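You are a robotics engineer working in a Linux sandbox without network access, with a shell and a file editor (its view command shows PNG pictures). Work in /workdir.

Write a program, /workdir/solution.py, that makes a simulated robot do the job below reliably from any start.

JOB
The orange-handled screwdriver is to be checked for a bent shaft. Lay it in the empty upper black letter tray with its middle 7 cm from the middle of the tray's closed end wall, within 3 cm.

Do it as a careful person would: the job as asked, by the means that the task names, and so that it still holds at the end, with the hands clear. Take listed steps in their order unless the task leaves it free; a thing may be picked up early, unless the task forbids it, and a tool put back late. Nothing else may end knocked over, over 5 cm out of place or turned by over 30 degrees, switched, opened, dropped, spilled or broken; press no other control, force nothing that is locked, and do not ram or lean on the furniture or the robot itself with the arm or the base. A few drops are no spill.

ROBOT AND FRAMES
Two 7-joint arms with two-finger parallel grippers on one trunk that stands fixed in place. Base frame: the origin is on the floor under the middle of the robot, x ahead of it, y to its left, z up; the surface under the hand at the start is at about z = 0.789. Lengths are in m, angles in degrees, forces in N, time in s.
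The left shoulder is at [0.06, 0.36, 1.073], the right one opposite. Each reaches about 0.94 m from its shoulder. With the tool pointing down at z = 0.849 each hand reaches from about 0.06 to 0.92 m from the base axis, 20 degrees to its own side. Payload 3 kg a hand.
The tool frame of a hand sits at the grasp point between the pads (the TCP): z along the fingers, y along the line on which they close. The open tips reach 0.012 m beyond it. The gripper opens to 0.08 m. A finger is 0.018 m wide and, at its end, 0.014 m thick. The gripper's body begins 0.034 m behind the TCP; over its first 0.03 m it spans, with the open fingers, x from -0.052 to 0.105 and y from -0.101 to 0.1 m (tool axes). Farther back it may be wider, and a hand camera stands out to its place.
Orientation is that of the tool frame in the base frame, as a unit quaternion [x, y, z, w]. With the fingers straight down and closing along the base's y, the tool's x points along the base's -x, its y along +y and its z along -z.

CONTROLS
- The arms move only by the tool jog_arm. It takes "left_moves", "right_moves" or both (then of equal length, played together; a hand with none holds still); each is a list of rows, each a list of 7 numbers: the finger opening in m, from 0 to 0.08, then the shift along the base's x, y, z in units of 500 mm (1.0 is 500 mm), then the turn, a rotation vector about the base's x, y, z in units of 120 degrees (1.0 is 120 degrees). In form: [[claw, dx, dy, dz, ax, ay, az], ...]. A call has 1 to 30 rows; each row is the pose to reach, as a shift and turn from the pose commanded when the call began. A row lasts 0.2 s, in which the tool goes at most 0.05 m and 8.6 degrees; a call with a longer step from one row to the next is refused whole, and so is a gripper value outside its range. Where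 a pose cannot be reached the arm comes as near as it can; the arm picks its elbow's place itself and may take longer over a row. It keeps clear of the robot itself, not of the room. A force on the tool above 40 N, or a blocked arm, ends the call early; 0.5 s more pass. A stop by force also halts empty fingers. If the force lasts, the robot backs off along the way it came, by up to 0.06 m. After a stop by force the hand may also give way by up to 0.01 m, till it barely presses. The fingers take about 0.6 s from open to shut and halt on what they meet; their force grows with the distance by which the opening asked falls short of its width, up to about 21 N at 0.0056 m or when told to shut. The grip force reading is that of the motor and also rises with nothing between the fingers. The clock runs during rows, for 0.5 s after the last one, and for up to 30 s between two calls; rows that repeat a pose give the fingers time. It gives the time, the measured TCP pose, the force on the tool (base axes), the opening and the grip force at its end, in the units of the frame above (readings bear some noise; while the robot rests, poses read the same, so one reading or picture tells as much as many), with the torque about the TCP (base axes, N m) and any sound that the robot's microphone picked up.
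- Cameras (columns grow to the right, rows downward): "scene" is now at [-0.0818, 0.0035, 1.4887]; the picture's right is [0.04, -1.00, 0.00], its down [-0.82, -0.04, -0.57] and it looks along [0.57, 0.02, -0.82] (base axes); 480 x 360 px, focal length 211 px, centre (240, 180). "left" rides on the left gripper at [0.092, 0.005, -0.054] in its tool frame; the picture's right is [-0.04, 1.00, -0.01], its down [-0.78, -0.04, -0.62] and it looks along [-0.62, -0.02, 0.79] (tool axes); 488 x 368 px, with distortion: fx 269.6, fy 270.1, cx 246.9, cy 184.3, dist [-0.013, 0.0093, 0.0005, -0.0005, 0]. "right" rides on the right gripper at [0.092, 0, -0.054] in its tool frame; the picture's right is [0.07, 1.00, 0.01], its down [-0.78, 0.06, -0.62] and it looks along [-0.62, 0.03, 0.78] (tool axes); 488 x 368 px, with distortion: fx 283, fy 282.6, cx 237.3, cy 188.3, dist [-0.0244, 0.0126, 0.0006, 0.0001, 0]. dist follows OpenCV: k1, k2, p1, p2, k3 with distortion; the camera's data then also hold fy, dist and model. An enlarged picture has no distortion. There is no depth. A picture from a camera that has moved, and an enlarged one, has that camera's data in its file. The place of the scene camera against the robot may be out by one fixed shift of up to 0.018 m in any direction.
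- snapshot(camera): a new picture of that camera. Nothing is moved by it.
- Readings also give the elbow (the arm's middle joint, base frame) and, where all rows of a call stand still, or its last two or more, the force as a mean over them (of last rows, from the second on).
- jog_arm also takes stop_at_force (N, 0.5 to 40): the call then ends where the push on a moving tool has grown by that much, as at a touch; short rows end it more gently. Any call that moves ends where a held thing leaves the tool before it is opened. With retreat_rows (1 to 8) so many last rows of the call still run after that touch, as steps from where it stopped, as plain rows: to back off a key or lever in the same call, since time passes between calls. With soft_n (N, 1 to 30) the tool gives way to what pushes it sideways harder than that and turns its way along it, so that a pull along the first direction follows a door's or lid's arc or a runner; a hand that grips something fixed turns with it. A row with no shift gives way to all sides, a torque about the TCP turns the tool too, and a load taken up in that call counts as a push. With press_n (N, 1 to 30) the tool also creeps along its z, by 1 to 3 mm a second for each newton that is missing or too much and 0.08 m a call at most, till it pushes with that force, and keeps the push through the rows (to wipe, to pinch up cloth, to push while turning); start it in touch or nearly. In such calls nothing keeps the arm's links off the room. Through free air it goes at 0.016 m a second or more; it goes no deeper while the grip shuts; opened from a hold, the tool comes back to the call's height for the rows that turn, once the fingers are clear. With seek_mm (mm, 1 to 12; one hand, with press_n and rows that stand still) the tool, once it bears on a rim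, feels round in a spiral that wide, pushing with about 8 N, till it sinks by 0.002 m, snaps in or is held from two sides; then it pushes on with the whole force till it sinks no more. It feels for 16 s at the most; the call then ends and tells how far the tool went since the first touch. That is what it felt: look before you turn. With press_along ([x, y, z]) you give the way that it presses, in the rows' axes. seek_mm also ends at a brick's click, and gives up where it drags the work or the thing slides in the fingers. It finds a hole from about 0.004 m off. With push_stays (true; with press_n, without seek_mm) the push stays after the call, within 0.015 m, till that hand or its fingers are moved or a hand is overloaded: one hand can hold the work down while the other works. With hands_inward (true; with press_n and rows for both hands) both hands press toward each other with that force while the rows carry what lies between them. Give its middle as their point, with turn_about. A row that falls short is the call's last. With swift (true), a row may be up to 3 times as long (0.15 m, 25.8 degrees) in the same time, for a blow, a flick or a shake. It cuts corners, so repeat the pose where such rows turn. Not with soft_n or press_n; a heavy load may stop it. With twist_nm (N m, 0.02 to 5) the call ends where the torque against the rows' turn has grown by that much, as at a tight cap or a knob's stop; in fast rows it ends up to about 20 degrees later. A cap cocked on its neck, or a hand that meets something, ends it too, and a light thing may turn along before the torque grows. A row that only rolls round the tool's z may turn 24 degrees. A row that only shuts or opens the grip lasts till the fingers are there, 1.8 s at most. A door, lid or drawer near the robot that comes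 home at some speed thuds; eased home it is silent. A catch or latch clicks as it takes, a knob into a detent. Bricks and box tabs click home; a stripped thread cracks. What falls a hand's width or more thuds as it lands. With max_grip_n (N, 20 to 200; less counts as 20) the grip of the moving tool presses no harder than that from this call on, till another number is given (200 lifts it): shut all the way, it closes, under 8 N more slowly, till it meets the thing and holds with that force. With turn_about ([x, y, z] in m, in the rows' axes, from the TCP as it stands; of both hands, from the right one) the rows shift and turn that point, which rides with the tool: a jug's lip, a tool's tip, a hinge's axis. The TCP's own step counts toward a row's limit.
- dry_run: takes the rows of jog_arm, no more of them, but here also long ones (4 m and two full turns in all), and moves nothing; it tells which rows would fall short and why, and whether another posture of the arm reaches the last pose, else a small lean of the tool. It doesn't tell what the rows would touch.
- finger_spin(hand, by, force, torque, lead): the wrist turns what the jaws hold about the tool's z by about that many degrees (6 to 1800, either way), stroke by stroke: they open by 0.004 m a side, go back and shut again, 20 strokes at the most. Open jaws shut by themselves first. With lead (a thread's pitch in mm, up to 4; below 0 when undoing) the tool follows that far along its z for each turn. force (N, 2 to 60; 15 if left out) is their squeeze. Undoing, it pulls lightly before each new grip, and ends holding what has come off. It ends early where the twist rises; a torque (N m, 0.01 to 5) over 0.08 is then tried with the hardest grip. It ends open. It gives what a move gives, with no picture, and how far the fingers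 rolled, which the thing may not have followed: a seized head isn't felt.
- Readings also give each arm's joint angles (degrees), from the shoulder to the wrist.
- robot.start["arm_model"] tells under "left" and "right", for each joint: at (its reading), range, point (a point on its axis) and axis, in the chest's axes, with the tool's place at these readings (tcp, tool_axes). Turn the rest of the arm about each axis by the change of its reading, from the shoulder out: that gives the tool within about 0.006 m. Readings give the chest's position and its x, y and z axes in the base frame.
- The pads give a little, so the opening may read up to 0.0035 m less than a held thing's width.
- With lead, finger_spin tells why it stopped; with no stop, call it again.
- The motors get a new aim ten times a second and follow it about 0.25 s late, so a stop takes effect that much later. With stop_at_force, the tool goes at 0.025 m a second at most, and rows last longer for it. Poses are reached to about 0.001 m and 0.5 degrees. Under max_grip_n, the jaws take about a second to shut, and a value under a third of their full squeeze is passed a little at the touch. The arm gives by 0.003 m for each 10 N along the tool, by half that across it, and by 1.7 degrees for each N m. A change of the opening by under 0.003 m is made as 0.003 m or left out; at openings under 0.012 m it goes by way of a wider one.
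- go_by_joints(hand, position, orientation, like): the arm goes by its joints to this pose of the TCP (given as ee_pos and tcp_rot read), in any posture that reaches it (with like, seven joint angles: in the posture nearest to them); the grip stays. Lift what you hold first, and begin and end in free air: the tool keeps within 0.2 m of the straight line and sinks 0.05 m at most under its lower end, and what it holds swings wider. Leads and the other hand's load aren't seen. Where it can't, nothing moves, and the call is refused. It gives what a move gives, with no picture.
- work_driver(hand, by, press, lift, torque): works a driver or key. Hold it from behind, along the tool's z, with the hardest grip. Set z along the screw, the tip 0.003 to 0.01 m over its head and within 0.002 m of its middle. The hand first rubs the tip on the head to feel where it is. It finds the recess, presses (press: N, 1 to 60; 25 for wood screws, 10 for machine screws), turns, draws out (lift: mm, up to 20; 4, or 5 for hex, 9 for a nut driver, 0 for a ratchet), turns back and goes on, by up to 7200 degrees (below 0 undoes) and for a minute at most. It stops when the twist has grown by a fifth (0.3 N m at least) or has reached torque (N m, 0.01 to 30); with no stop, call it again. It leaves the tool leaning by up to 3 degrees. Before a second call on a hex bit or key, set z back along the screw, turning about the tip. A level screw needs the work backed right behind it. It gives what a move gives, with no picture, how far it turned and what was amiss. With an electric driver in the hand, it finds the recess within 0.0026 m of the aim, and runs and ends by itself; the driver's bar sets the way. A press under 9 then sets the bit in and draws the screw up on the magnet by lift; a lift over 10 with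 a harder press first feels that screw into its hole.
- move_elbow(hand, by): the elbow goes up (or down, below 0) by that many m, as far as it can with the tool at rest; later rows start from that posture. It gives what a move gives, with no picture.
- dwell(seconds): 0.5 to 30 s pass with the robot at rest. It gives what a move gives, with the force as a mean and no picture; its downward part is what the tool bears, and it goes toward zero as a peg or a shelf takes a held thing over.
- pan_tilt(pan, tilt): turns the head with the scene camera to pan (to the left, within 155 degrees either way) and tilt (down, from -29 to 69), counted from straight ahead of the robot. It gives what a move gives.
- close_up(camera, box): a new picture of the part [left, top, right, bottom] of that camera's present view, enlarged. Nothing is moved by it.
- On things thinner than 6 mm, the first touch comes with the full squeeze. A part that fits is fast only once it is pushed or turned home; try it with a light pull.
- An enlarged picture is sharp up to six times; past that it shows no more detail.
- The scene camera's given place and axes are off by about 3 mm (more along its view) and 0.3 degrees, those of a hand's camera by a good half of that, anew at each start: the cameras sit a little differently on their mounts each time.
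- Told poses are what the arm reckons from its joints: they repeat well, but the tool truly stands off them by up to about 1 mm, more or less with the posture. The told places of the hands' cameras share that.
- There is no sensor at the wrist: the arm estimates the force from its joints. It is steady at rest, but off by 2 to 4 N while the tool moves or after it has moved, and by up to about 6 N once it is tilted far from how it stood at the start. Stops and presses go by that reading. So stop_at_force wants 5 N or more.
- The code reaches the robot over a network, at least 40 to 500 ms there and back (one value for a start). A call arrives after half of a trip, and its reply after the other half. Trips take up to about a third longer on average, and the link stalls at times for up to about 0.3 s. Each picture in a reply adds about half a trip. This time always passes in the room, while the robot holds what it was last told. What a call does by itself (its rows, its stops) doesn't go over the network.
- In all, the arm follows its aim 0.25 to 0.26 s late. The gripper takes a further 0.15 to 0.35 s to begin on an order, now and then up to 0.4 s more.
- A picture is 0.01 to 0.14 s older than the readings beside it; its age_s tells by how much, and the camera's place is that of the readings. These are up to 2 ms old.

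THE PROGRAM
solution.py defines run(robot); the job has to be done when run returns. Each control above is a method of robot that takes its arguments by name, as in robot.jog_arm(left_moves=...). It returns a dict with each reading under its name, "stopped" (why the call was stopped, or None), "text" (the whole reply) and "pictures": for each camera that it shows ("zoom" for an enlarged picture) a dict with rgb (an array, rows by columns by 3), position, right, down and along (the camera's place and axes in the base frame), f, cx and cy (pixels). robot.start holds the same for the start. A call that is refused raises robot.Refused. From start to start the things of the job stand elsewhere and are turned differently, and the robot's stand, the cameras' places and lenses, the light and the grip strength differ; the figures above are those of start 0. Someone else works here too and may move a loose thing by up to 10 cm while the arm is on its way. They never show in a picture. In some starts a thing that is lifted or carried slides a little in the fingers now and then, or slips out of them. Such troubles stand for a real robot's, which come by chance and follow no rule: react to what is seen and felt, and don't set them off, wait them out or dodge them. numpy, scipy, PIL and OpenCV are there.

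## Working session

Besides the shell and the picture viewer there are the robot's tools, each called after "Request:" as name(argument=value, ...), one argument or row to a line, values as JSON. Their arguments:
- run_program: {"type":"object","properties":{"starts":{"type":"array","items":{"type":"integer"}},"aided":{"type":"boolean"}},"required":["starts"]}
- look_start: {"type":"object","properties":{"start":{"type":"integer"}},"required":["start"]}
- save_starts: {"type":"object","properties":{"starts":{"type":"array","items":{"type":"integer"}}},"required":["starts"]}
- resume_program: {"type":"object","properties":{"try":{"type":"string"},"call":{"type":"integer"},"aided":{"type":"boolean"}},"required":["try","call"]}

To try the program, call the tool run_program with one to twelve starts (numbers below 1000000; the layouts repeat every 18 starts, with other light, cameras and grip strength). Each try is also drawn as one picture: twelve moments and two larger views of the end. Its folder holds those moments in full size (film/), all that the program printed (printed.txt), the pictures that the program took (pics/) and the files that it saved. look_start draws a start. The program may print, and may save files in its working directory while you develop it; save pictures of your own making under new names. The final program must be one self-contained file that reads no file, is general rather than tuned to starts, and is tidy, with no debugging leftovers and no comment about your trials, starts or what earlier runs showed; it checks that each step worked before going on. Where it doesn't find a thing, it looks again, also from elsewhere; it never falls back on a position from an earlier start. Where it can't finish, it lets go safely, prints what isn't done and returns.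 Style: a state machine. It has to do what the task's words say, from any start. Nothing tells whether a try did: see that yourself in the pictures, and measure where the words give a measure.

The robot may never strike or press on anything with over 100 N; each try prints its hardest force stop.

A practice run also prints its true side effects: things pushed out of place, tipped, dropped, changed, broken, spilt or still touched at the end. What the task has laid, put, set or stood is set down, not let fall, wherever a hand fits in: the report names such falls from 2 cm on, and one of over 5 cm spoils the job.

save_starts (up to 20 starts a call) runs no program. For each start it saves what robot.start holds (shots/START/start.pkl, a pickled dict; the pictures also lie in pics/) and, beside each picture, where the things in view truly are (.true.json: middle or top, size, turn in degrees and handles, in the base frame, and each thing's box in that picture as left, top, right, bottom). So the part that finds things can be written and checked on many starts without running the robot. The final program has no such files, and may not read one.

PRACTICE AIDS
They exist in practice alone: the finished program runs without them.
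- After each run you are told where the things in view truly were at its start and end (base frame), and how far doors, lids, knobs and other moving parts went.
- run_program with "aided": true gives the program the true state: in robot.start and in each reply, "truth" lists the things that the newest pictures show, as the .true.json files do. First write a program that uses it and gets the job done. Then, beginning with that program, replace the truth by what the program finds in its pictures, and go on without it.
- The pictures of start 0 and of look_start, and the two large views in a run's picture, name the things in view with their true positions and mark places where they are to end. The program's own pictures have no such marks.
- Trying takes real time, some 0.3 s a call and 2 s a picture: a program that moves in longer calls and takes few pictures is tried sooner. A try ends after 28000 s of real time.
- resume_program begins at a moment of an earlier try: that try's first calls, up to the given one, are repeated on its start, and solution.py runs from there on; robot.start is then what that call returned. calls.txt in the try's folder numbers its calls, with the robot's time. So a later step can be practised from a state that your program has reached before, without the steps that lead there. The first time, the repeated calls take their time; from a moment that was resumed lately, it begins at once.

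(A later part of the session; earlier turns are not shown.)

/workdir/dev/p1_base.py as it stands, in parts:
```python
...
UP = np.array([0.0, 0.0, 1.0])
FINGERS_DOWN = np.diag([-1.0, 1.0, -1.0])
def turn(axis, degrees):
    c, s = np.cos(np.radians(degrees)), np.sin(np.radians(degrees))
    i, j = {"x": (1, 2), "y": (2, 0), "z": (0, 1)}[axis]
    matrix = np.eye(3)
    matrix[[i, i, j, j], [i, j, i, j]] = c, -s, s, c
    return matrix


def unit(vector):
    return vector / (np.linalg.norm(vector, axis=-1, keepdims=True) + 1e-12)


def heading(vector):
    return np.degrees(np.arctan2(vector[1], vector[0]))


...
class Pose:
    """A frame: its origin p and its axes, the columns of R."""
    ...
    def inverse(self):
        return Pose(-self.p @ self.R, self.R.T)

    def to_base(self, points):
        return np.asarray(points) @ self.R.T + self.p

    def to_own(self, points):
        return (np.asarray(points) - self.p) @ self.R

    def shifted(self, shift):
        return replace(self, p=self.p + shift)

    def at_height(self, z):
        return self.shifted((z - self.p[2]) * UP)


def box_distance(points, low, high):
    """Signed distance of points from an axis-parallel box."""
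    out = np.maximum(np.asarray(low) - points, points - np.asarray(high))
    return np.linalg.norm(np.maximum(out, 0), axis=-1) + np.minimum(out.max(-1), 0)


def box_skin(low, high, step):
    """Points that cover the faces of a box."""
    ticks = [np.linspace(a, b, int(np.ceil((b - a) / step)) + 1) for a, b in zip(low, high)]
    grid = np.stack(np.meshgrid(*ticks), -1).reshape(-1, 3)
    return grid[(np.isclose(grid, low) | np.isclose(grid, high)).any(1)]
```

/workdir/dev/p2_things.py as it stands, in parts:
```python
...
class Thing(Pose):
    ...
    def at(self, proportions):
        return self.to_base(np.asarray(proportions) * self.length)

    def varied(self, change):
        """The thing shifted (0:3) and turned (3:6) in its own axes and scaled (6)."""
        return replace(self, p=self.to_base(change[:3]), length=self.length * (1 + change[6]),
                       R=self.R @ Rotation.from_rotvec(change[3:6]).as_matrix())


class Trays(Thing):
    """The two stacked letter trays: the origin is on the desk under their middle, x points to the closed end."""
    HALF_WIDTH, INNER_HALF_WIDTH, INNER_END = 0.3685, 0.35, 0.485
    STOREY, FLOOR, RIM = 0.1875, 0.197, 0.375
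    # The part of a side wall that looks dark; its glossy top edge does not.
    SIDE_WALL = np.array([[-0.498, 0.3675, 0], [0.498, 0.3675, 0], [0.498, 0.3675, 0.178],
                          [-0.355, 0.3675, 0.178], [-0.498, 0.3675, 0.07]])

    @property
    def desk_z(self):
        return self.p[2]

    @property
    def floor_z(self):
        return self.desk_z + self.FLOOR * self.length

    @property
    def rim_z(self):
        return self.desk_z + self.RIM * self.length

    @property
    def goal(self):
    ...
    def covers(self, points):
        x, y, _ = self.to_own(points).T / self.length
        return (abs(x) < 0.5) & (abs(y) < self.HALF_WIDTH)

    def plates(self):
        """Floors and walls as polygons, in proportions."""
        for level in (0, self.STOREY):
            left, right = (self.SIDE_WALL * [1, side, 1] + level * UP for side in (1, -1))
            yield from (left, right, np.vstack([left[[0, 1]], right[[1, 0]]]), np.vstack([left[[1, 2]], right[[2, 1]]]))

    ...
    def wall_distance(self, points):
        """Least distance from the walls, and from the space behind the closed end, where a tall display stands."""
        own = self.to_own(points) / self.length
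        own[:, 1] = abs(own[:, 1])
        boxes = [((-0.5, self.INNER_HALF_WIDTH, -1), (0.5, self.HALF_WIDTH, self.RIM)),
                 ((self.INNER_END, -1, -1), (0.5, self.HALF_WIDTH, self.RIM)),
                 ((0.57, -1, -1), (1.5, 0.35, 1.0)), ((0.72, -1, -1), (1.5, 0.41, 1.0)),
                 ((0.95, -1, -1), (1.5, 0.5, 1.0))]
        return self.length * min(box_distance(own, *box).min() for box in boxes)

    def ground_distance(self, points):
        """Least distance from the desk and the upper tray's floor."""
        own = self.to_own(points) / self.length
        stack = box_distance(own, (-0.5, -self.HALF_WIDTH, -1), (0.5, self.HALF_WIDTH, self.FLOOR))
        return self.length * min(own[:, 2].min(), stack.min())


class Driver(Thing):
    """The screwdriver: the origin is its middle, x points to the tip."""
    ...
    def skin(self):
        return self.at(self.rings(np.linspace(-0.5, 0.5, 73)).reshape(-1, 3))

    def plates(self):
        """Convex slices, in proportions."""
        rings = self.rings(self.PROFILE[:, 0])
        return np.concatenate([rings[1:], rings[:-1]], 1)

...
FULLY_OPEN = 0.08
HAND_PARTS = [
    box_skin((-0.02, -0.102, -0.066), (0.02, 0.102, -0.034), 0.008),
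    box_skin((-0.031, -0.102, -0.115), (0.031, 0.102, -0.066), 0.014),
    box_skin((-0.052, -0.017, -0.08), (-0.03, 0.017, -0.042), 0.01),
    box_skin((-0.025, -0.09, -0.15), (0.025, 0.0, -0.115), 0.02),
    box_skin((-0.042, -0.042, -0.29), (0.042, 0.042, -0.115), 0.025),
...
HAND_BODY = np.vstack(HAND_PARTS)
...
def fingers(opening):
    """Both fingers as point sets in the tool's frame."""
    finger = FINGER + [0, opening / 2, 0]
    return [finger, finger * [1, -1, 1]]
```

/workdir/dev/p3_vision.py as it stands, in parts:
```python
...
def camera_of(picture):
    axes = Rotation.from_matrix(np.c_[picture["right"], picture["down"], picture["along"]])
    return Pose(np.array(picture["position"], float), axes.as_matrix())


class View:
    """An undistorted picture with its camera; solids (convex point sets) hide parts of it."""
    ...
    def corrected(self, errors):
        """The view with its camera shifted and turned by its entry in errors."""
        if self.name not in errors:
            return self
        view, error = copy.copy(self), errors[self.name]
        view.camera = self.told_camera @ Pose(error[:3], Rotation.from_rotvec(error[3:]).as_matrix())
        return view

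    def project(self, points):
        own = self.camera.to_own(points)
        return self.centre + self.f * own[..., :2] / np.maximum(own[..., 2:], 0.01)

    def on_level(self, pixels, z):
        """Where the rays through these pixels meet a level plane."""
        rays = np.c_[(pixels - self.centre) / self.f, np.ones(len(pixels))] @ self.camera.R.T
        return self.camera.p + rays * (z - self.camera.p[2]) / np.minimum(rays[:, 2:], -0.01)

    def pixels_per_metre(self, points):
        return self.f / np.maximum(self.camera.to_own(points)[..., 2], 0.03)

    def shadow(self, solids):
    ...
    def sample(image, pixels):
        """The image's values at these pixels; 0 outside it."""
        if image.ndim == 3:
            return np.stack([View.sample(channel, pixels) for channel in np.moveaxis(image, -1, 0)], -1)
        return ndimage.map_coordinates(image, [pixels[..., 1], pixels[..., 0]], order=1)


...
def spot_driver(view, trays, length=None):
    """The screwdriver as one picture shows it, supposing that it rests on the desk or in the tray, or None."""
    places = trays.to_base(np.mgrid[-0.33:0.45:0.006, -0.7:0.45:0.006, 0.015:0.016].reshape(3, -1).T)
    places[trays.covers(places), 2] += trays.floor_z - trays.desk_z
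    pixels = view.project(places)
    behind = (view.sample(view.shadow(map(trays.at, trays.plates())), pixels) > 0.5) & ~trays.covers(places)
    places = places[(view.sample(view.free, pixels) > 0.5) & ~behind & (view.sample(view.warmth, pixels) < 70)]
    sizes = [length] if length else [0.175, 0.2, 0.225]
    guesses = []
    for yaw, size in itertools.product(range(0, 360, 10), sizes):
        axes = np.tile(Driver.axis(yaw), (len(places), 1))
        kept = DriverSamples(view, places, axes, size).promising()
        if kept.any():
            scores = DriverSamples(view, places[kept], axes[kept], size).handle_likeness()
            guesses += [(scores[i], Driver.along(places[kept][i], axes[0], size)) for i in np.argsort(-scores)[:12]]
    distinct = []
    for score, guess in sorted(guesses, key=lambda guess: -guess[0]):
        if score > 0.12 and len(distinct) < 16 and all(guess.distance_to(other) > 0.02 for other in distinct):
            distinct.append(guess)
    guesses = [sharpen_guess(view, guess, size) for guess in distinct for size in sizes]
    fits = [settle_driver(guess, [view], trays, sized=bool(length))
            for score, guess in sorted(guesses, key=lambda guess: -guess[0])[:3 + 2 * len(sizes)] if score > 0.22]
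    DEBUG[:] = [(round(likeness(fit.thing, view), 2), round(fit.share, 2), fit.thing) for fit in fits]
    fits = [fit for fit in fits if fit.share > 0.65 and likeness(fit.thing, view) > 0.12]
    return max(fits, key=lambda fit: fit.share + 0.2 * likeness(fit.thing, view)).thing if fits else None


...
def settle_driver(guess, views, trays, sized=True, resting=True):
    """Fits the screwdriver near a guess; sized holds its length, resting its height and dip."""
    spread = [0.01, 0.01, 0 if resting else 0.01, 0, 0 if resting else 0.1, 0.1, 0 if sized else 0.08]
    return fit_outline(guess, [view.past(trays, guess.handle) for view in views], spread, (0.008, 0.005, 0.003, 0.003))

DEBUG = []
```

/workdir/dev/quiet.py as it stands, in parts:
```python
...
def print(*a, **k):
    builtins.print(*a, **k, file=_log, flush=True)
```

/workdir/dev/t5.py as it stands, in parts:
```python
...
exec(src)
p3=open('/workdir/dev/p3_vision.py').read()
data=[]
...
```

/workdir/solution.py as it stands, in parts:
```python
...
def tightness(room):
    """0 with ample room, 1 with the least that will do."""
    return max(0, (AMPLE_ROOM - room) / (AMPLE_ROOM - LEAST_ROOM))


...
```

View /workdir/dev/a.png

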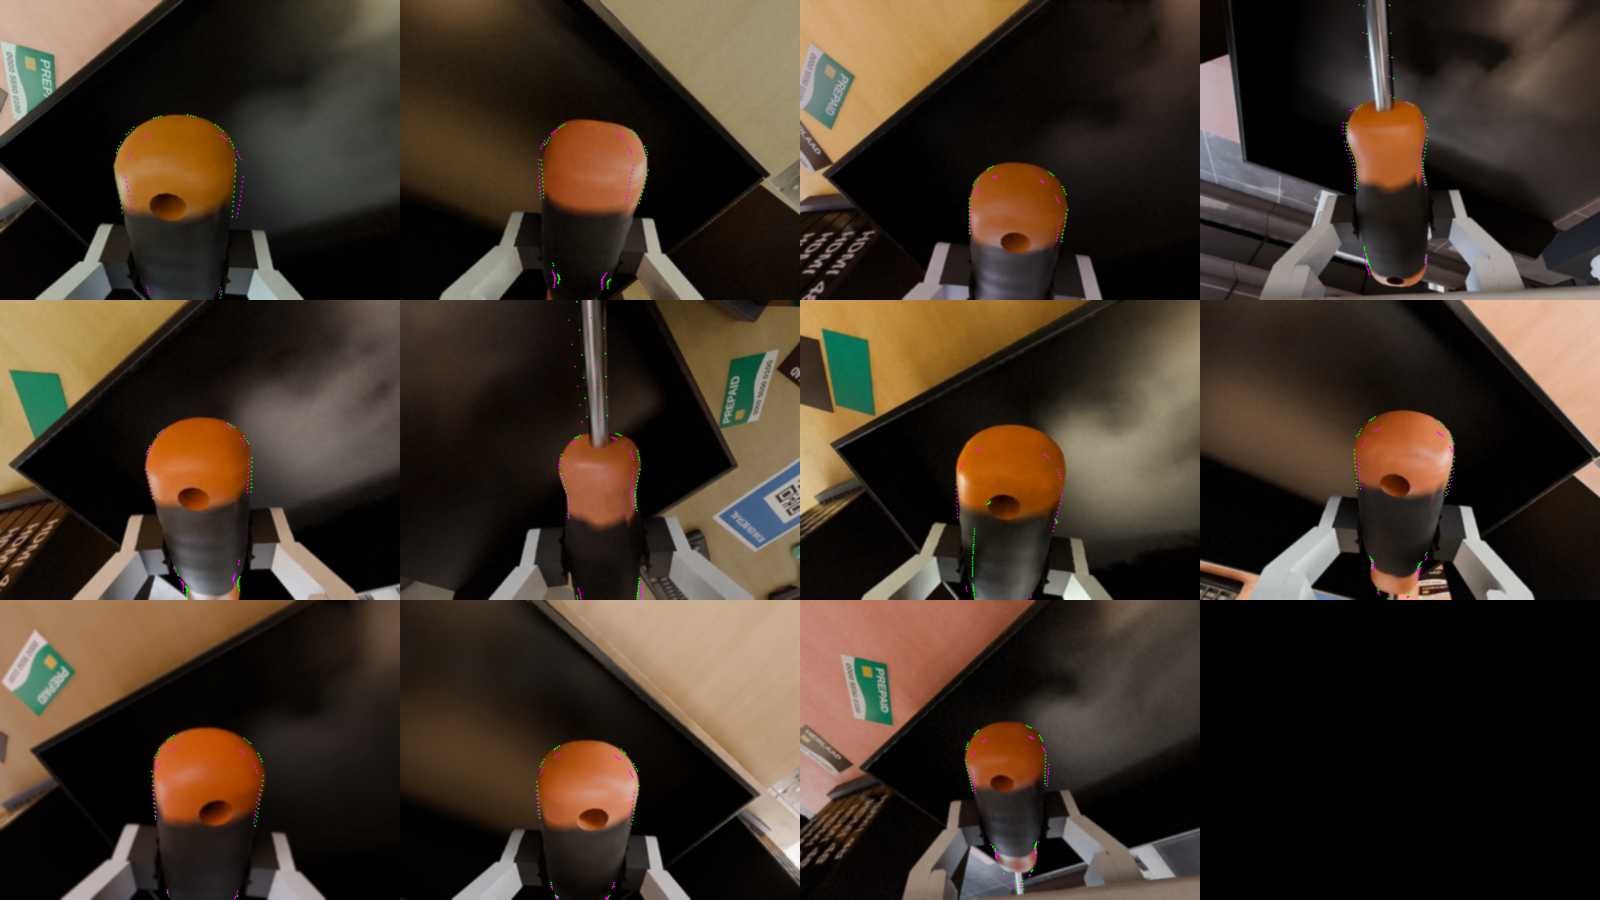

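```bash
cd /workdir/dev && python3 - <<'EOF'
s=open('p2_things.py').read()
s=s.replace('''    def varied(self, change):''','''    def placed(self, pose):
        return replace(self, p=pose.p, R=pose.R)

    def varied(self, change):''')
s=s.replace('''    @property
    def goal(self):''','''    @property
    def travel_z(self):
        return self.rim_z + 0.055

    @property
    def goal(self):''')
s=s.replace('''        """Least distance from the walls, and from the space behind the closed end, where a tall display stands."""''','''        """Distances from the walls, and from the space behind the closed end, where a tall display stands."""''')
s=s.replace('''        return self.length * min(box_distance(own, *box).min() for box in boxes)''','''        return self.length * np.min([box_distance(own, *box) for box in boxes], 0)''')
s=s.replace('''        """Least distance from the desk and the upper tray's floor."""''','''        """Distances from the desk and the upper tray's floor."""''')
s=s.replace('''        return self.length * min(own[:, 2].min(), stack.min())
''','''        return self.length * np.minimum(own[:, 2], stack)

    def distance_to(self, other):
        """How far the corners lie from those of another sighting."""
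        corners = [[0.5, self.HALF_WIDTH, self.RIM], [-0.5, -self.HALF_WIDTH, self.RIM]]
        return np.linalg.norm(self.at(corners) - other.at(corners), axis=1).max()
''')
open('p2_things.py','w').write(s)

s=open('p3_vision.py').read()
s=s.replace('''    pixels = view.project(places)
    behind =''','''    places = places[trays.wall_distance(places) > 0.005]
    pixels = view.project(places)
    behind =''')
s=s.replace('''
DEBUG = []
''','''

def measure_driver(spotted, views, trays, sized):
    """The first view leaves open whether the screwdriver lies flat or leans on something; the others tell."""
    flat = settle_driver(spotted, views, trays, sized)
    if flat.share > 0.8:
        return flat
    ray = unit(spotted.handle - views[0].camera.p)
    guesses = [Driver.along(spotted.handle - nearer * ray, unit(spotted.R[:, 0] + slant * ray), spotted.length)
               for nearer in (0, 0.03, 0.06) for slant in (-0.5, -0.25, 0, 0.25)]
    leaning = max((settle_driver(guess, views, trays, sized, resting=False) for guess in guesses),
                  key=lambda fit: fit.share)
    return leaning if leaning.share > flat.share + 0.1 else flat


def map_clutter(view, trays, driver):
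    """Points on the desk's level that are taken by large dark things such as the keyboard, or lie off the desk."""
    cells = trays.to_base(np.moveaxis(np.mgrid[-0.35:0.5:0.005, -0.7:0.5:0.005, 0:1][..., 0], 0, -1))
    feet, tops = view.project(cells), view.project(cells + 0.02 * UP)
    known = cv2.dilate(view.shadow([driver.skin(), *map(trays.at, trays.plates())]), np.ones((5, 5), np.uint8))
    dark = ndimage.grey_opening(view.light, 5) < np.percentile(view.sample(view.light, feet), 75) - 0.6
    dark = dark * view.free * (1 - known)
    taken = np.minimum(view.sample(dark, feet), view.sample(dark, tops)) > 0.5
    large = ndimage.binary_propagation(ndimage.distance_transform_edt(taken) > 8, mask=taken)
    return spatial.cKDTree(cells[large][:, :2])

DEBUG = []
''')
i=s.index('    def on_level'); j=s.index('    def pixels_per_metre')
s=s[:i]+s[j:]
open('p3_vision.py','w').write(s)
EOF
cat > p4_arm.py <<'EOF'


# ---------------------------------------------------------------- the robot

SIDE = {"left": 1, "right": -1}


class Setback(Exception):
    """A step did not work."""


class Arm:
    """One arm, moved along straight lines with the wrist kept within its range."""

    def __init__(self, robot, name):
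        self.robot, self.name = robot, name
        self.reading = robot.start
        self.aim = self.pose
        self.opening = FULLY_OPEN
        self.shoulder = np.array([0.06, 0.36 * SIDE[name], 1.073])
        self.camera_mount = self.pose.inverse() @ camera_of(robot.start["pictures"][name])
        self.load = None  # the screwdriver in the tool's frame, while it is held

    @property
    def pose(self):
        return Pose(np.array(self.reading[self.name + "_ee_pos"]),
                    Rotation.from_quat(self.reading[self.name + "_tcp_rot"]).as_matrix())

    @property
    def width(self):
        return self.reading[self.name + "_grip_width"]

    @property
    def held(self):
        return self.load.placed(self.pose @ self.load)

    def looking(self, eye, target):
        """The tool's pose that has the hand's camera look from eye at target."""
        along = unit(target - eye)
        right = unit(np.cross(UP, along))
        return Pose(eye, np.c_[right, np.cross(along, right), along]) @ self.camera_mount.inverse()

    def yaw_and_lean(self, R):
        """Splits an orientation into a turn about the vertical, within the wrist's range, and a lean."""
        lean = unit(np.cross(-UP, R[:, 2])) * np.arccos(np.clip(-R[2, 2], -1, 1))
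        yaw = heading(-Rotation.from_rotvec(-lean).apply(R[:, 0]))
        middle = -85 * SIDE[self.name]
        return (yaw - middle + 180) % 360 - 180 + middle, lean

    def strain(self, tool):
        """0 for a comfortable tool pose, 1 at the end of the elbow's or the wrist's range."""
        z = tool.R[:, 2]
        out = tool.p - 0.207 * z - self.shoulder
        stretch = np.linalg.norm(out - 0.088 * unit(out - z * (out @ z)))
        twist = abs(self.yaw_and_lean(tool.R)[0] - heading(out) + 45 * SIDE[self.name])
        return max(0, (stretch - 0.69) / 0.022, (0.33 - stretch) / 0.05, (twist - 150) / 25)

    def path(self, targets, step, degrees):
        """Poses along straight lines from the present aim through the targets."""
        poses = []
        for start, end in zip([self.aim, *targets], targets):
            (yaw0, lean0), (yaw1, lean1) = self.yaw_and_lean(start.R), self.yaw_and_lean(end.R)
            angle = abs(yaw1 - yaw0) + np.degrees(np.linalg.norm(lean1 - lean0))
            count = int(max(np.linalg.norm(end.p - start.p) / step, angle / degrees)) + 1
            for t in np.arange(1, count + 1) / count:
                lean = Rotation.from_rotvec(lean0 + t * (lean1 - lean0)).as_matrix()
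                R = lean @ turn("z", yaw0 + t * (yaw1 - yaw0)) @ FINGERS_DOWN
                poses.append(Pose(start.p + t * (end.p - start.p), R))
        return poses

    def rows(self, poses):
        turns = [Rotation.from_matrix(pose.R @ self.aim.R.T).as_rotvec(degrees=True) for pose in poses]
        rows = [np.r_[self.opening, (pose.p - self.aim.p) / 0.5, by / 120].tolist() for pose, by in zip(poses, turns)]
        return {self.name + "_moves": rows}

    def reaches(self, *targets):
        """Asks the robot whether the arm can pass through these poses."""
        try:
            return "fall short" not in self.robot.dry_run(**self.rows(self.path(targets, 0.3, 60)))["text"]
        except self.robot.Refused:
            return False

    def play(self, poses, **options):
        """Goes through the poses; returns why the robot stopped early, or None."""
        for first in range(0, len(poses), 20):
            part = poses[first:first + 20]
            self.reading = self.robot.jog_arm(**self.rows(part), **options)
            off = self.pose.inverse() @ part[-1]
            short = np.linalg.norm(off.p) > 0.008 or Rotation.from_matrix(off.R).magnitude() > 0.06
            if self.reading["stopped"] or short:
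                self.aim = self.pose
                return self.reading["stopped"] or "fell short"
            self.aim = part[-1]
        return None

    def move(self, *targets, step=0.035):
        stopped = self.play(self.path(targets, step, 8))
        if stopped:
            raise Setback(f"the {self.name} arm did not arrive: {stopped}")

    def feel(self, target, step=0.005, force=7):
        """Moves slowly and stops at a touch; returns whether it stopped early."""
        return self.play(self.path([target], step, 3), stop_at_force=force) is not None

    def creep(self, target):
        """Moves slowly through a narrow place, where it should touch nothing."""
        if self.feel(target):
            raise Setback(f"the {self.name} hand met something on its way down")

    def set_fingers(self, opening):
        self.opening = float(np.clip(opening, 0, FULLY_OPEN))
        self.play([self.aim] * 4)


class Eyes:
    """The three cameras, with the errors found in their told poses."""

    def __init__(self, robot, arms):
        self.robot, self.arms = robot, {arm.name: arm for arm in arms}
        self.lenses = dict(robot.start["pictures"])
        self.errors = {}

    def turn_head(self, pan, tilt):
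        self.robot.pan_tilt(pan=pan, tilt=tilt)
        self.lenses["scene"] = self.robot.snapshot(camera="scene")["pictures"]["scene"]

    def look(self, name, at=None, half_width=None):
        """A camera's whole view, or enlarged around a point; None if the point is out of its view."""
        lens = self.lenses[name]
        size = np.array(lens["rgb"].shape[1::-1])
        middle = half = size / 2
        if at is not None:
            arm = self.arms.get(name)
            x, y, z = (arm.pose @ arm.camera_mount if arm else camera_of(lens)).to_own(at)
            middle = np.array([lens["cx"], lens["cy"]]) + lens["f"] * np.array([x, y]) / max(z, 0.01)
            if (abs(middle - half) > half).any():
                return None
            half = size * np.clip(half_width * lens["f"] / z / size[0], 1 / 12, 1 / 2)
            middle = np.clip(middle, half, size - half)
        box = np.r_[middle - half, middle + half].round().astype(int).tolist()
        picture = self.robot.close_up(camera=name, box=box)["pictures"]["zoom"]
        solids = [arm.pose.to_base(part) for arm in self.arms.values()
                  for part in fingers(arm.width) + (HAND_PARTS[:1] if arm.name == name else HAND_PARTS)]
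        return View(name, picture, solids).corrected(self.errors)

    def look_with(self, names, at, half_width):
        return [view for view in (self.look(name, at, half_width) for name in names) if view]
EOF
cat > p5_plan.py <<'EOF'


# ---------------------------------------------------------------- planning

LEAST_ROOM = 0.007
AMPLE_ROOM = 0.013
TRAVEL_ROOM = 0.025
FINGERTIP_ALLOWANCE = 0.011
CLUTTER_HEIGHT = 0.03
GRIP_DEPTH = 0.005
RELEASE_PLAY = 0.012

# A grip is the tool's pose in the screwdriver's frame. The hand may roll about the round handle with any grip.
Pick = namedtuple("Pick", "arm opening grip roll")
Nudge = namedtuple("Nudge", "arm opening first last")


def grip_at(driver, station, reverse, pitch):
    """The pads on either side of the handle; the hand's camera is over the cap or, in reverse, over the shaft."""
    R = turn("y", pitch - Driver.RESTING_DIP) @ turn("z", 180 * reverse) @ FINGERS_DOWN
    return Pose(np.array([station * driver.length, 0, 0]) - GRIP_DEPTH * R[:, 2], R)


def tool_on(driver, grip, roll):
    return driver @ Pose(np.zeros(3), turn("x", roll)) @ grip


def tightness(room):
    """0 with ample room, 1 with the least that will do."""
    return max(0, (AMPLE_ROOM - room) / (AMPLE_ROOM - LEAST_ROOM))


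def cheapest(options, room):
    """The best of (cost, ...) options after adding the tightness of their room; None if all are too tight."""
    best = None
    for cost, *rest in sorted(options, key=lambda option: option[0]):
        if best and cost >= best[0]:
            break
        tight = tightness(room(*rest))
        if tight <= 1 and (not best or cost + tight < best[0]):
            best = (cost + tight, *rest)
    return best


@dataclass
class Planner:
    """Chooses poses and ways that keep the hand clear of the trays, the desk and what stands on it."""
    arms: list
    trays: Trays
    clutter: spatial.cKDTree = None

    def room(self, points):
        room = self.trays.wall_distance(points).min()
        if self.clutter is not None:
            above = np.maximum(points[:, 2] - self.trays.desk_z - CLUTTER_HEIGHT, 0)
            low = above < TRAVEL_ROOM
            room = np.hypot(self.clutter.query(points[low, :2])[0], above[low]).min(initial=room)
        return room

    def room_for_hand(self, tool, opening):
        body, tips = tool.to_base(HAND_BODY), tool.to_base(np.vstack(fingers(opening)))
        return min(self.room(np.vstack([body, tips])), self.trays.ground_distance(body).min(),
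                   self.trays.ground_distance(tips).min() + FINGERTIP_ALLOWANCE)

    def way(self, arm, target):
        """Poses that lead to the target above the trays, drawn back from the display as far as need be."""
        start = arm.aim.at_height(max(arm.aim.p[2], self.trays.travel_z))
        points = np.vstack([HAND_BODY[::3], *fingers(FULLY_OPEN)] + ([arm.load.skin()[::5]] if arm.load else []))
        ways = []
        for back in (0, 0.05, 0.1, 0.15, 0.2):
            stops = [start, *(pose.shifted(-back * self.trays.R[:, 0]) for pose in (start, target) if back), target]
            poses = arm.path(stops, 0.02, 6)[len(arm.path([start], 0.02, 6)) - 1:]
            rooms = [self.trays.wall_distance(pose.to_base(points)).min() for pose in poses]
            ways.append((min(rooms), stops))
            if min(rooms) > min(TRAVEL_ROOM, 0.9 * rooms[0], 0.9 * rooms[-1]):
                break
        return max(ways, key=lambda way: way[0])[1]

    def lays(self, driver, interim):
        """Ways to lie in the tray, with their costs: aslant, as it fits neither along the tray nor well across."""
        if interim:
            ways = itertools.product((0.08, 0.13), (-0.015, 0, 0.015), (35, 50, 65, -35, -50, -65))
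        else:
            ways = itertools.product((0, 0.005, 0.01), (0,), (50, 55, 60, 65, -50, -55, -60, -65))
        found = []
        for back, aside, angle in ways:
            axis = self.trays.R @ Driver.axis(angle)
            handle = self.trays.goal + self.trays.R @ [-back, aside, driver.radius]
            laid = Driver.along(handle + Driver.GRIP * driver.length * axis * [1, 1, 0], axis, driver.length)
            room = self.trays.wall_distance(laid.skin()).min()
            if room > LEAST_ROOM:
                found.append((tightness(room) + (0 if interim else 30 * back), laid, -8 * np.sign(angle)))
        return found

    def placing(self, arm, grip, lays, tilts=(0,)):
        """The cost, tool pose and lay of the best way to lay the screwdriver down from this grip, or None."""
        options = []
        for (cost, laid, roll), tilt in itertools.product(lays, tilts):
            tool = tool_on(laid, grip, roll) @ Pose(np.zeros(3), turn("y", tilt))
            if arm.strain(tool) < 1:
                options.append((cost + 0.5 * arm.strain(tool) + 0.1 * abs(tilt), tool, laid))
        return cheapest(options, lambda tool, laid: self.room_for_hand(tool, laid.thickness + RELEASE_PLAY))

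    def pick(self, driver, interim=False):
        """The roomiest way for one hand to take the screwdriver so that it can lay it in the tray, or None."""
        lays = self.lays(driver, interim)
        pitches = (0, -10, 10, -20, 20, -30, 30, -40, 40) if interim else (0, 5, -5, 10, -10, 15, -15)
        plans = []
        for arm, reverse, pitch, station in itertools.product(self.arms, (0, 1), pitches, (-0.25, -0.33)):
            grip = grip_at(driver, station, reverse, pitch)
            options = []
            for roll, play in itertools.product((0, 8, -8, 14, -14), (0.026, 0.012)):
                strain = arm.strain(tool_on(driver, grip, roll))
                if strain < 1:
                    cost = 0.5 * strain + 0.003 * roll ** 2 + 20 * (0.026 - play)
                    options.append((cost, tool_on(driver, grip, roll), Pick(arm, driver.thickness + play, grip, roll)))
            taking = cheapest(options, lambda tool, pick: self.room_for_hand(tool, pick.opening))
            laying = taking and self.placing(arm, grip, lays)
            if laying:
                swing = abs(arm.yaw_and_lean(taking[1].R)[0] - arm.yaw_and_lean(laying[1].R)[0])
                cost = (taking[0] + laying[0] + 0.01 * abs(pitch) + 0.002 * swing + 0.15 * reverse
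                        + 6 * abs(station + 0.25) + 0.5 * self.arms.index(arm))
                plans.append((cost, taking[2], taking[1], laying[1]))
        high = self.trays.travel_z
        for _, pick, take, lay in sorted(plans, key=lambda plan: plan[0])[:12]:
            if pick.arm.reaches(take.at_height(high), take, take.at_height(high), lay.at_height(high), lay):
                return pick
        return None

    def push_needed(self, driver, away):
        """How far the screwdriver has to go that way to leave the hand ample room; None if it can't get there."""
        grips = [grip_at(driver, Driver.GRIP, reverse, 0) for reverse in (0, 1)]
        inside = self.trays.covers(driver.handle)
        least = min(self.room(driver.skin()), LEAST_ROOM) - 0.002
        for travel in np.arange(0.02, 0.135, 0.01):
            moved = driver.shifted(travel * away)
            if self.room(moved.skin()) < least or self.trays.covers(moved.handle + 0.03 * away) != inside:
                return None
            if any(self.room_for_hand(tool_on(moved.shifted(-0.01 * away), grip, roll), moved.thickness + 0.026)
                   > 0.011 for grip in grips for roll in ((8, -8) if inside else (0,))):
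                return travel
        return None

    def nudge(self, driver):
        """How to push the handle with the fingertips from where no hand fits round it to where one does, or None."""
        ahead, aside = self.trays.R[:, 0], self.trays.R[:, 1]
        surface = spatial.cKDTree(driver.skin())
        # Both fingers as a fence, both close together, or one alone: cost, opening, station, offset.
        pushers = [(0, 0.3 * driver.length, -0.22, 0), (0.2, 0.02, -0.22, 0), (0.4, 0.02, -0.33, 0),
                   (0.5, FULLY_OPEN, -0.27, 0.047), (0.5, FULLY_OPEN, -0.27, -0.047)]
        options = []
        for away in (aside, -aside, -ahead, driver.R[:, 1], -driver.R[:, 1]):
            toward_edge = away @ ahead < -0.4 and not self.trays.covers(driver.handle)
            travel = abs(away @ driver.R[:, 0]) < 0.75 and not toward_edge and self.push_needed(driver, away)
            if not travel:
                continue
            upright = turn("z", heading(away) + 180) @ FINGERS_DOWN
            for (cost, opening, station, offset), lean, height in itertools.product(
                    pushers, (0, 10, 18, 25, 30), (-0.5, 0, 0.5)):
                tips = np.vstack(fingers(opening))
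                tool = Pose(driver.at([station, 0, 0]) - offset * upright[:, 1],
                            Rotation.from_rotvec(np.radians(lean) * np.cross(UP, away)).as_matrix() @ upright)
                level = driver.handle[2] + height * driver.radius
                first = tool.shifted((level - tool.to_base(tips)[:, 2].min()) * UP - 0.05 * away)
                for _ in range(12):
                    first = first.shifted((surface.query(first.to_base(tips))[0].min() - 0.004) * away)
                last = Pose(tool.p + (travel - driver.thickness / 2 - 0.009) * away, upright).at_height(level + 0.012)
                arm = min(self.arms, key=lambda arm: max(arm.strain(first), arm.strain(last)))
                if max(arm.strain(first), arm.strain(last)) < 1 and (tool.p - first.p) @ away > 0:
                    options.append((cost + 0.02 * lean + 2 * (height + 0.5) ** 2, Nudge(arm, opening, first, last)))
        best = cheapest(options, lambda nudge: 0.004 + min(self.room_for_hand(tool, nudge.opening)
                                                           for tool in (nudge.first, nudge.last)))
        return best and best[1]
EOF
python3 - <<'EOF'
s=open('p2_things.py').read()
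s=s.replace('''    @property
    def handle(self):''','''    @property
    def thickness(self):
        return 0.161 * self.length

    @property
    def handle(self):''')
open('p2_things.py','w').write(s)
EOF
cat > t7.py <<'EOF'
import json,pickle,time
exec(''.join(open(f'/workdir/dev/{n}.py').read() for n in ('p1_base','p2_things','p3_vision','p4_arm','p5_plan')))
class Rb:
    start=pickle.load(open('/workdir/shots/0/start.pkl','rb')); Refused=KeyError
    def dry_run(s,**k): return {'text':''}
arms=[Arm(Rb(),'right'),Arm(Rb(),'left')]
def layout(n):
    T={}
    for c in('scene','left','right'):
        for t in json.load(open(f'/workdir/shots/{n}/pics/000_{c}.true.json'))['things']: T[t['name']]=t
    a,b,k=T['cross screwdriver'],T['upper letter tray'],T['keyboard']
    tr=Trays(np.array([*b['centre'][:2], b['foot_top_z'][0] - b['size'][2]]), turn('z', b['yaw']), b['size'][0])
    L=a['size'][0]; ax=Driver.axis(heading(np.array(a['centre'])-a['handles'][0])); h=np.array(a['centre'])+ax*L*-.26; h[2]=tr.desk_z+.075*L
    kb=box_skin(-np.array(k['size'])/2,np.array(k['size'])/2,.005)@turn('z',k['yaw']).T+k['centre']
    return Planner(arms,tr,spatial.cKDTree(kb[:,:2])),Driver.along(h,ax,L)
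def what(P,d):
    p=P.pick(d)
    if p: return 'pick %s rev %d pitch %.0f roll %d op %.3f'%(p.arm.name,p.grip.R[0,0]>0,np.degrees(np.arcsin(-p.grip.R[0,2]))+3.5,p.roll,p.opening)
    n=P.nudge(d)
    if n: return 'nudge %s op %.3f lean %.0f h %.3f go %s room %.4f'%(n.arm.name,n.opening,np.degrees(np.arccos(-n.first.R[2,2])),n.last.p[2]-.012-d.handle[2],(n.last.p-n.first.p).round(3)[:2],P.room_for_hand(n.first,n.opening))
    p=P.pick(d,True)
    return 'interim' if p else 'NONE'
if __name__=='__main__':
  for n in range(18):
    P,d=layout(n); t0=time.process_time(); print(n,what(P,d),round(time.process_time()-t0,1))
  P,d=layout(0)
  for yaw in(0,20,-20,45,-45):
    for gap in(.02,.03,.04,.05,.07):
        h=P.trays.to_base([-.08,-P.trays.length*.3685-gap,d.radius]); e=Driver.along(h,P.trays.R@Driver.axis(yaw),d.length)
        if P.room(e.skin())>0: t0=time.process_time(); print(yaw,gap,what(P,e),round(time.process_time()-t0,1))
EOF
export OMP_NUM_THREADS=1; python3 t7.py
```

```text
0 pick right rev 0 pitch 10 roll 8 op 0.060 1.3
1 nudge right op 0.080 lean 18 h -0.008 go [ 0.018 -0.081] room 0.0032 1.2
2 pick right rev 0 pitch 5 roll 0 op 0.062 0.6
3 nudge right op 0.059 lean 25 h -0.007 go [-0.002 -0.068] room 0.0100 1.1
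4 pick right rev 1 pitch 0 roll 0 op 0.057 0.8
5 pick right rev 0 pitch 5 roll 0 op 0.056 1.1
6 pick right rev 1 pitch -5 roll 14 op 0.057 0.5
7 pick right rev 0 pitch 5 roll -8 op 0.059 0.9
8 pick right rev 0 pitch 5 roll 0 op 0.061 0.7
9 pick right rev 0 pitch 5 roll 0 op 0.058 0.8
10 pick right rev 0 pitch 5 roll 0 op 0.059 0.8
11 pick right rev 0 pitch 5 roll 0 op 0.044 0.8
12 nudge right op 0.053 lean 0 h -0.007 go [ 0.001 -0.036] room 0.0176 1.1
13 pick right rev 0 pitch 5 roll 0 op 0.062 0.7
14 pick right rev 0 pitch 5 roll 0 op 0.062 0.4
15 nudge right op 0.060 lean 18 h -0.008 go [-0.007 -0.062] room 0.0095 1.0
16 pick right rev 1 pitch -5 roll 0 op 0.060 0.2
17 pick right rev 0 pitch 0 roll 8 op 0.057 0.4
0 0.02 NONE 2.0
0 0.03 NONE 2.0
0 0.04 NONE 2.0
0 0.05 nudge right op 0.063 lean 30 h 0.008 go [ 0.005 -0.075] room 0.0049 1.2
0 0.07 nudge right op 0.063 lean 25 h -0.008 go [ 0.005 -0.065] room 0.0097 1.0
20 0.07 nudge right op 0.020 lean 30 h -0.008 go [ 0.005 -0.067] room 0.0103 1.1
-20 0.03 NONE 2.2
-20 0.04 NONE 2.1
-20 0.05 nudge right op 0.080 lean 30 h 0.000 go [-0.025 -0.086] room 0.0062 1.3
-20 0.07 nudge right op 0.063 lean 30 h -0.008 go [-0.021 -0.073] room 0.0078 1.1
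-45 0.05 NONE 1.7
-45 0.07 nudge right op 0.080 lean 30 h 0.000 go [ 0.005 -0.065] room 0.0035 0.9
```

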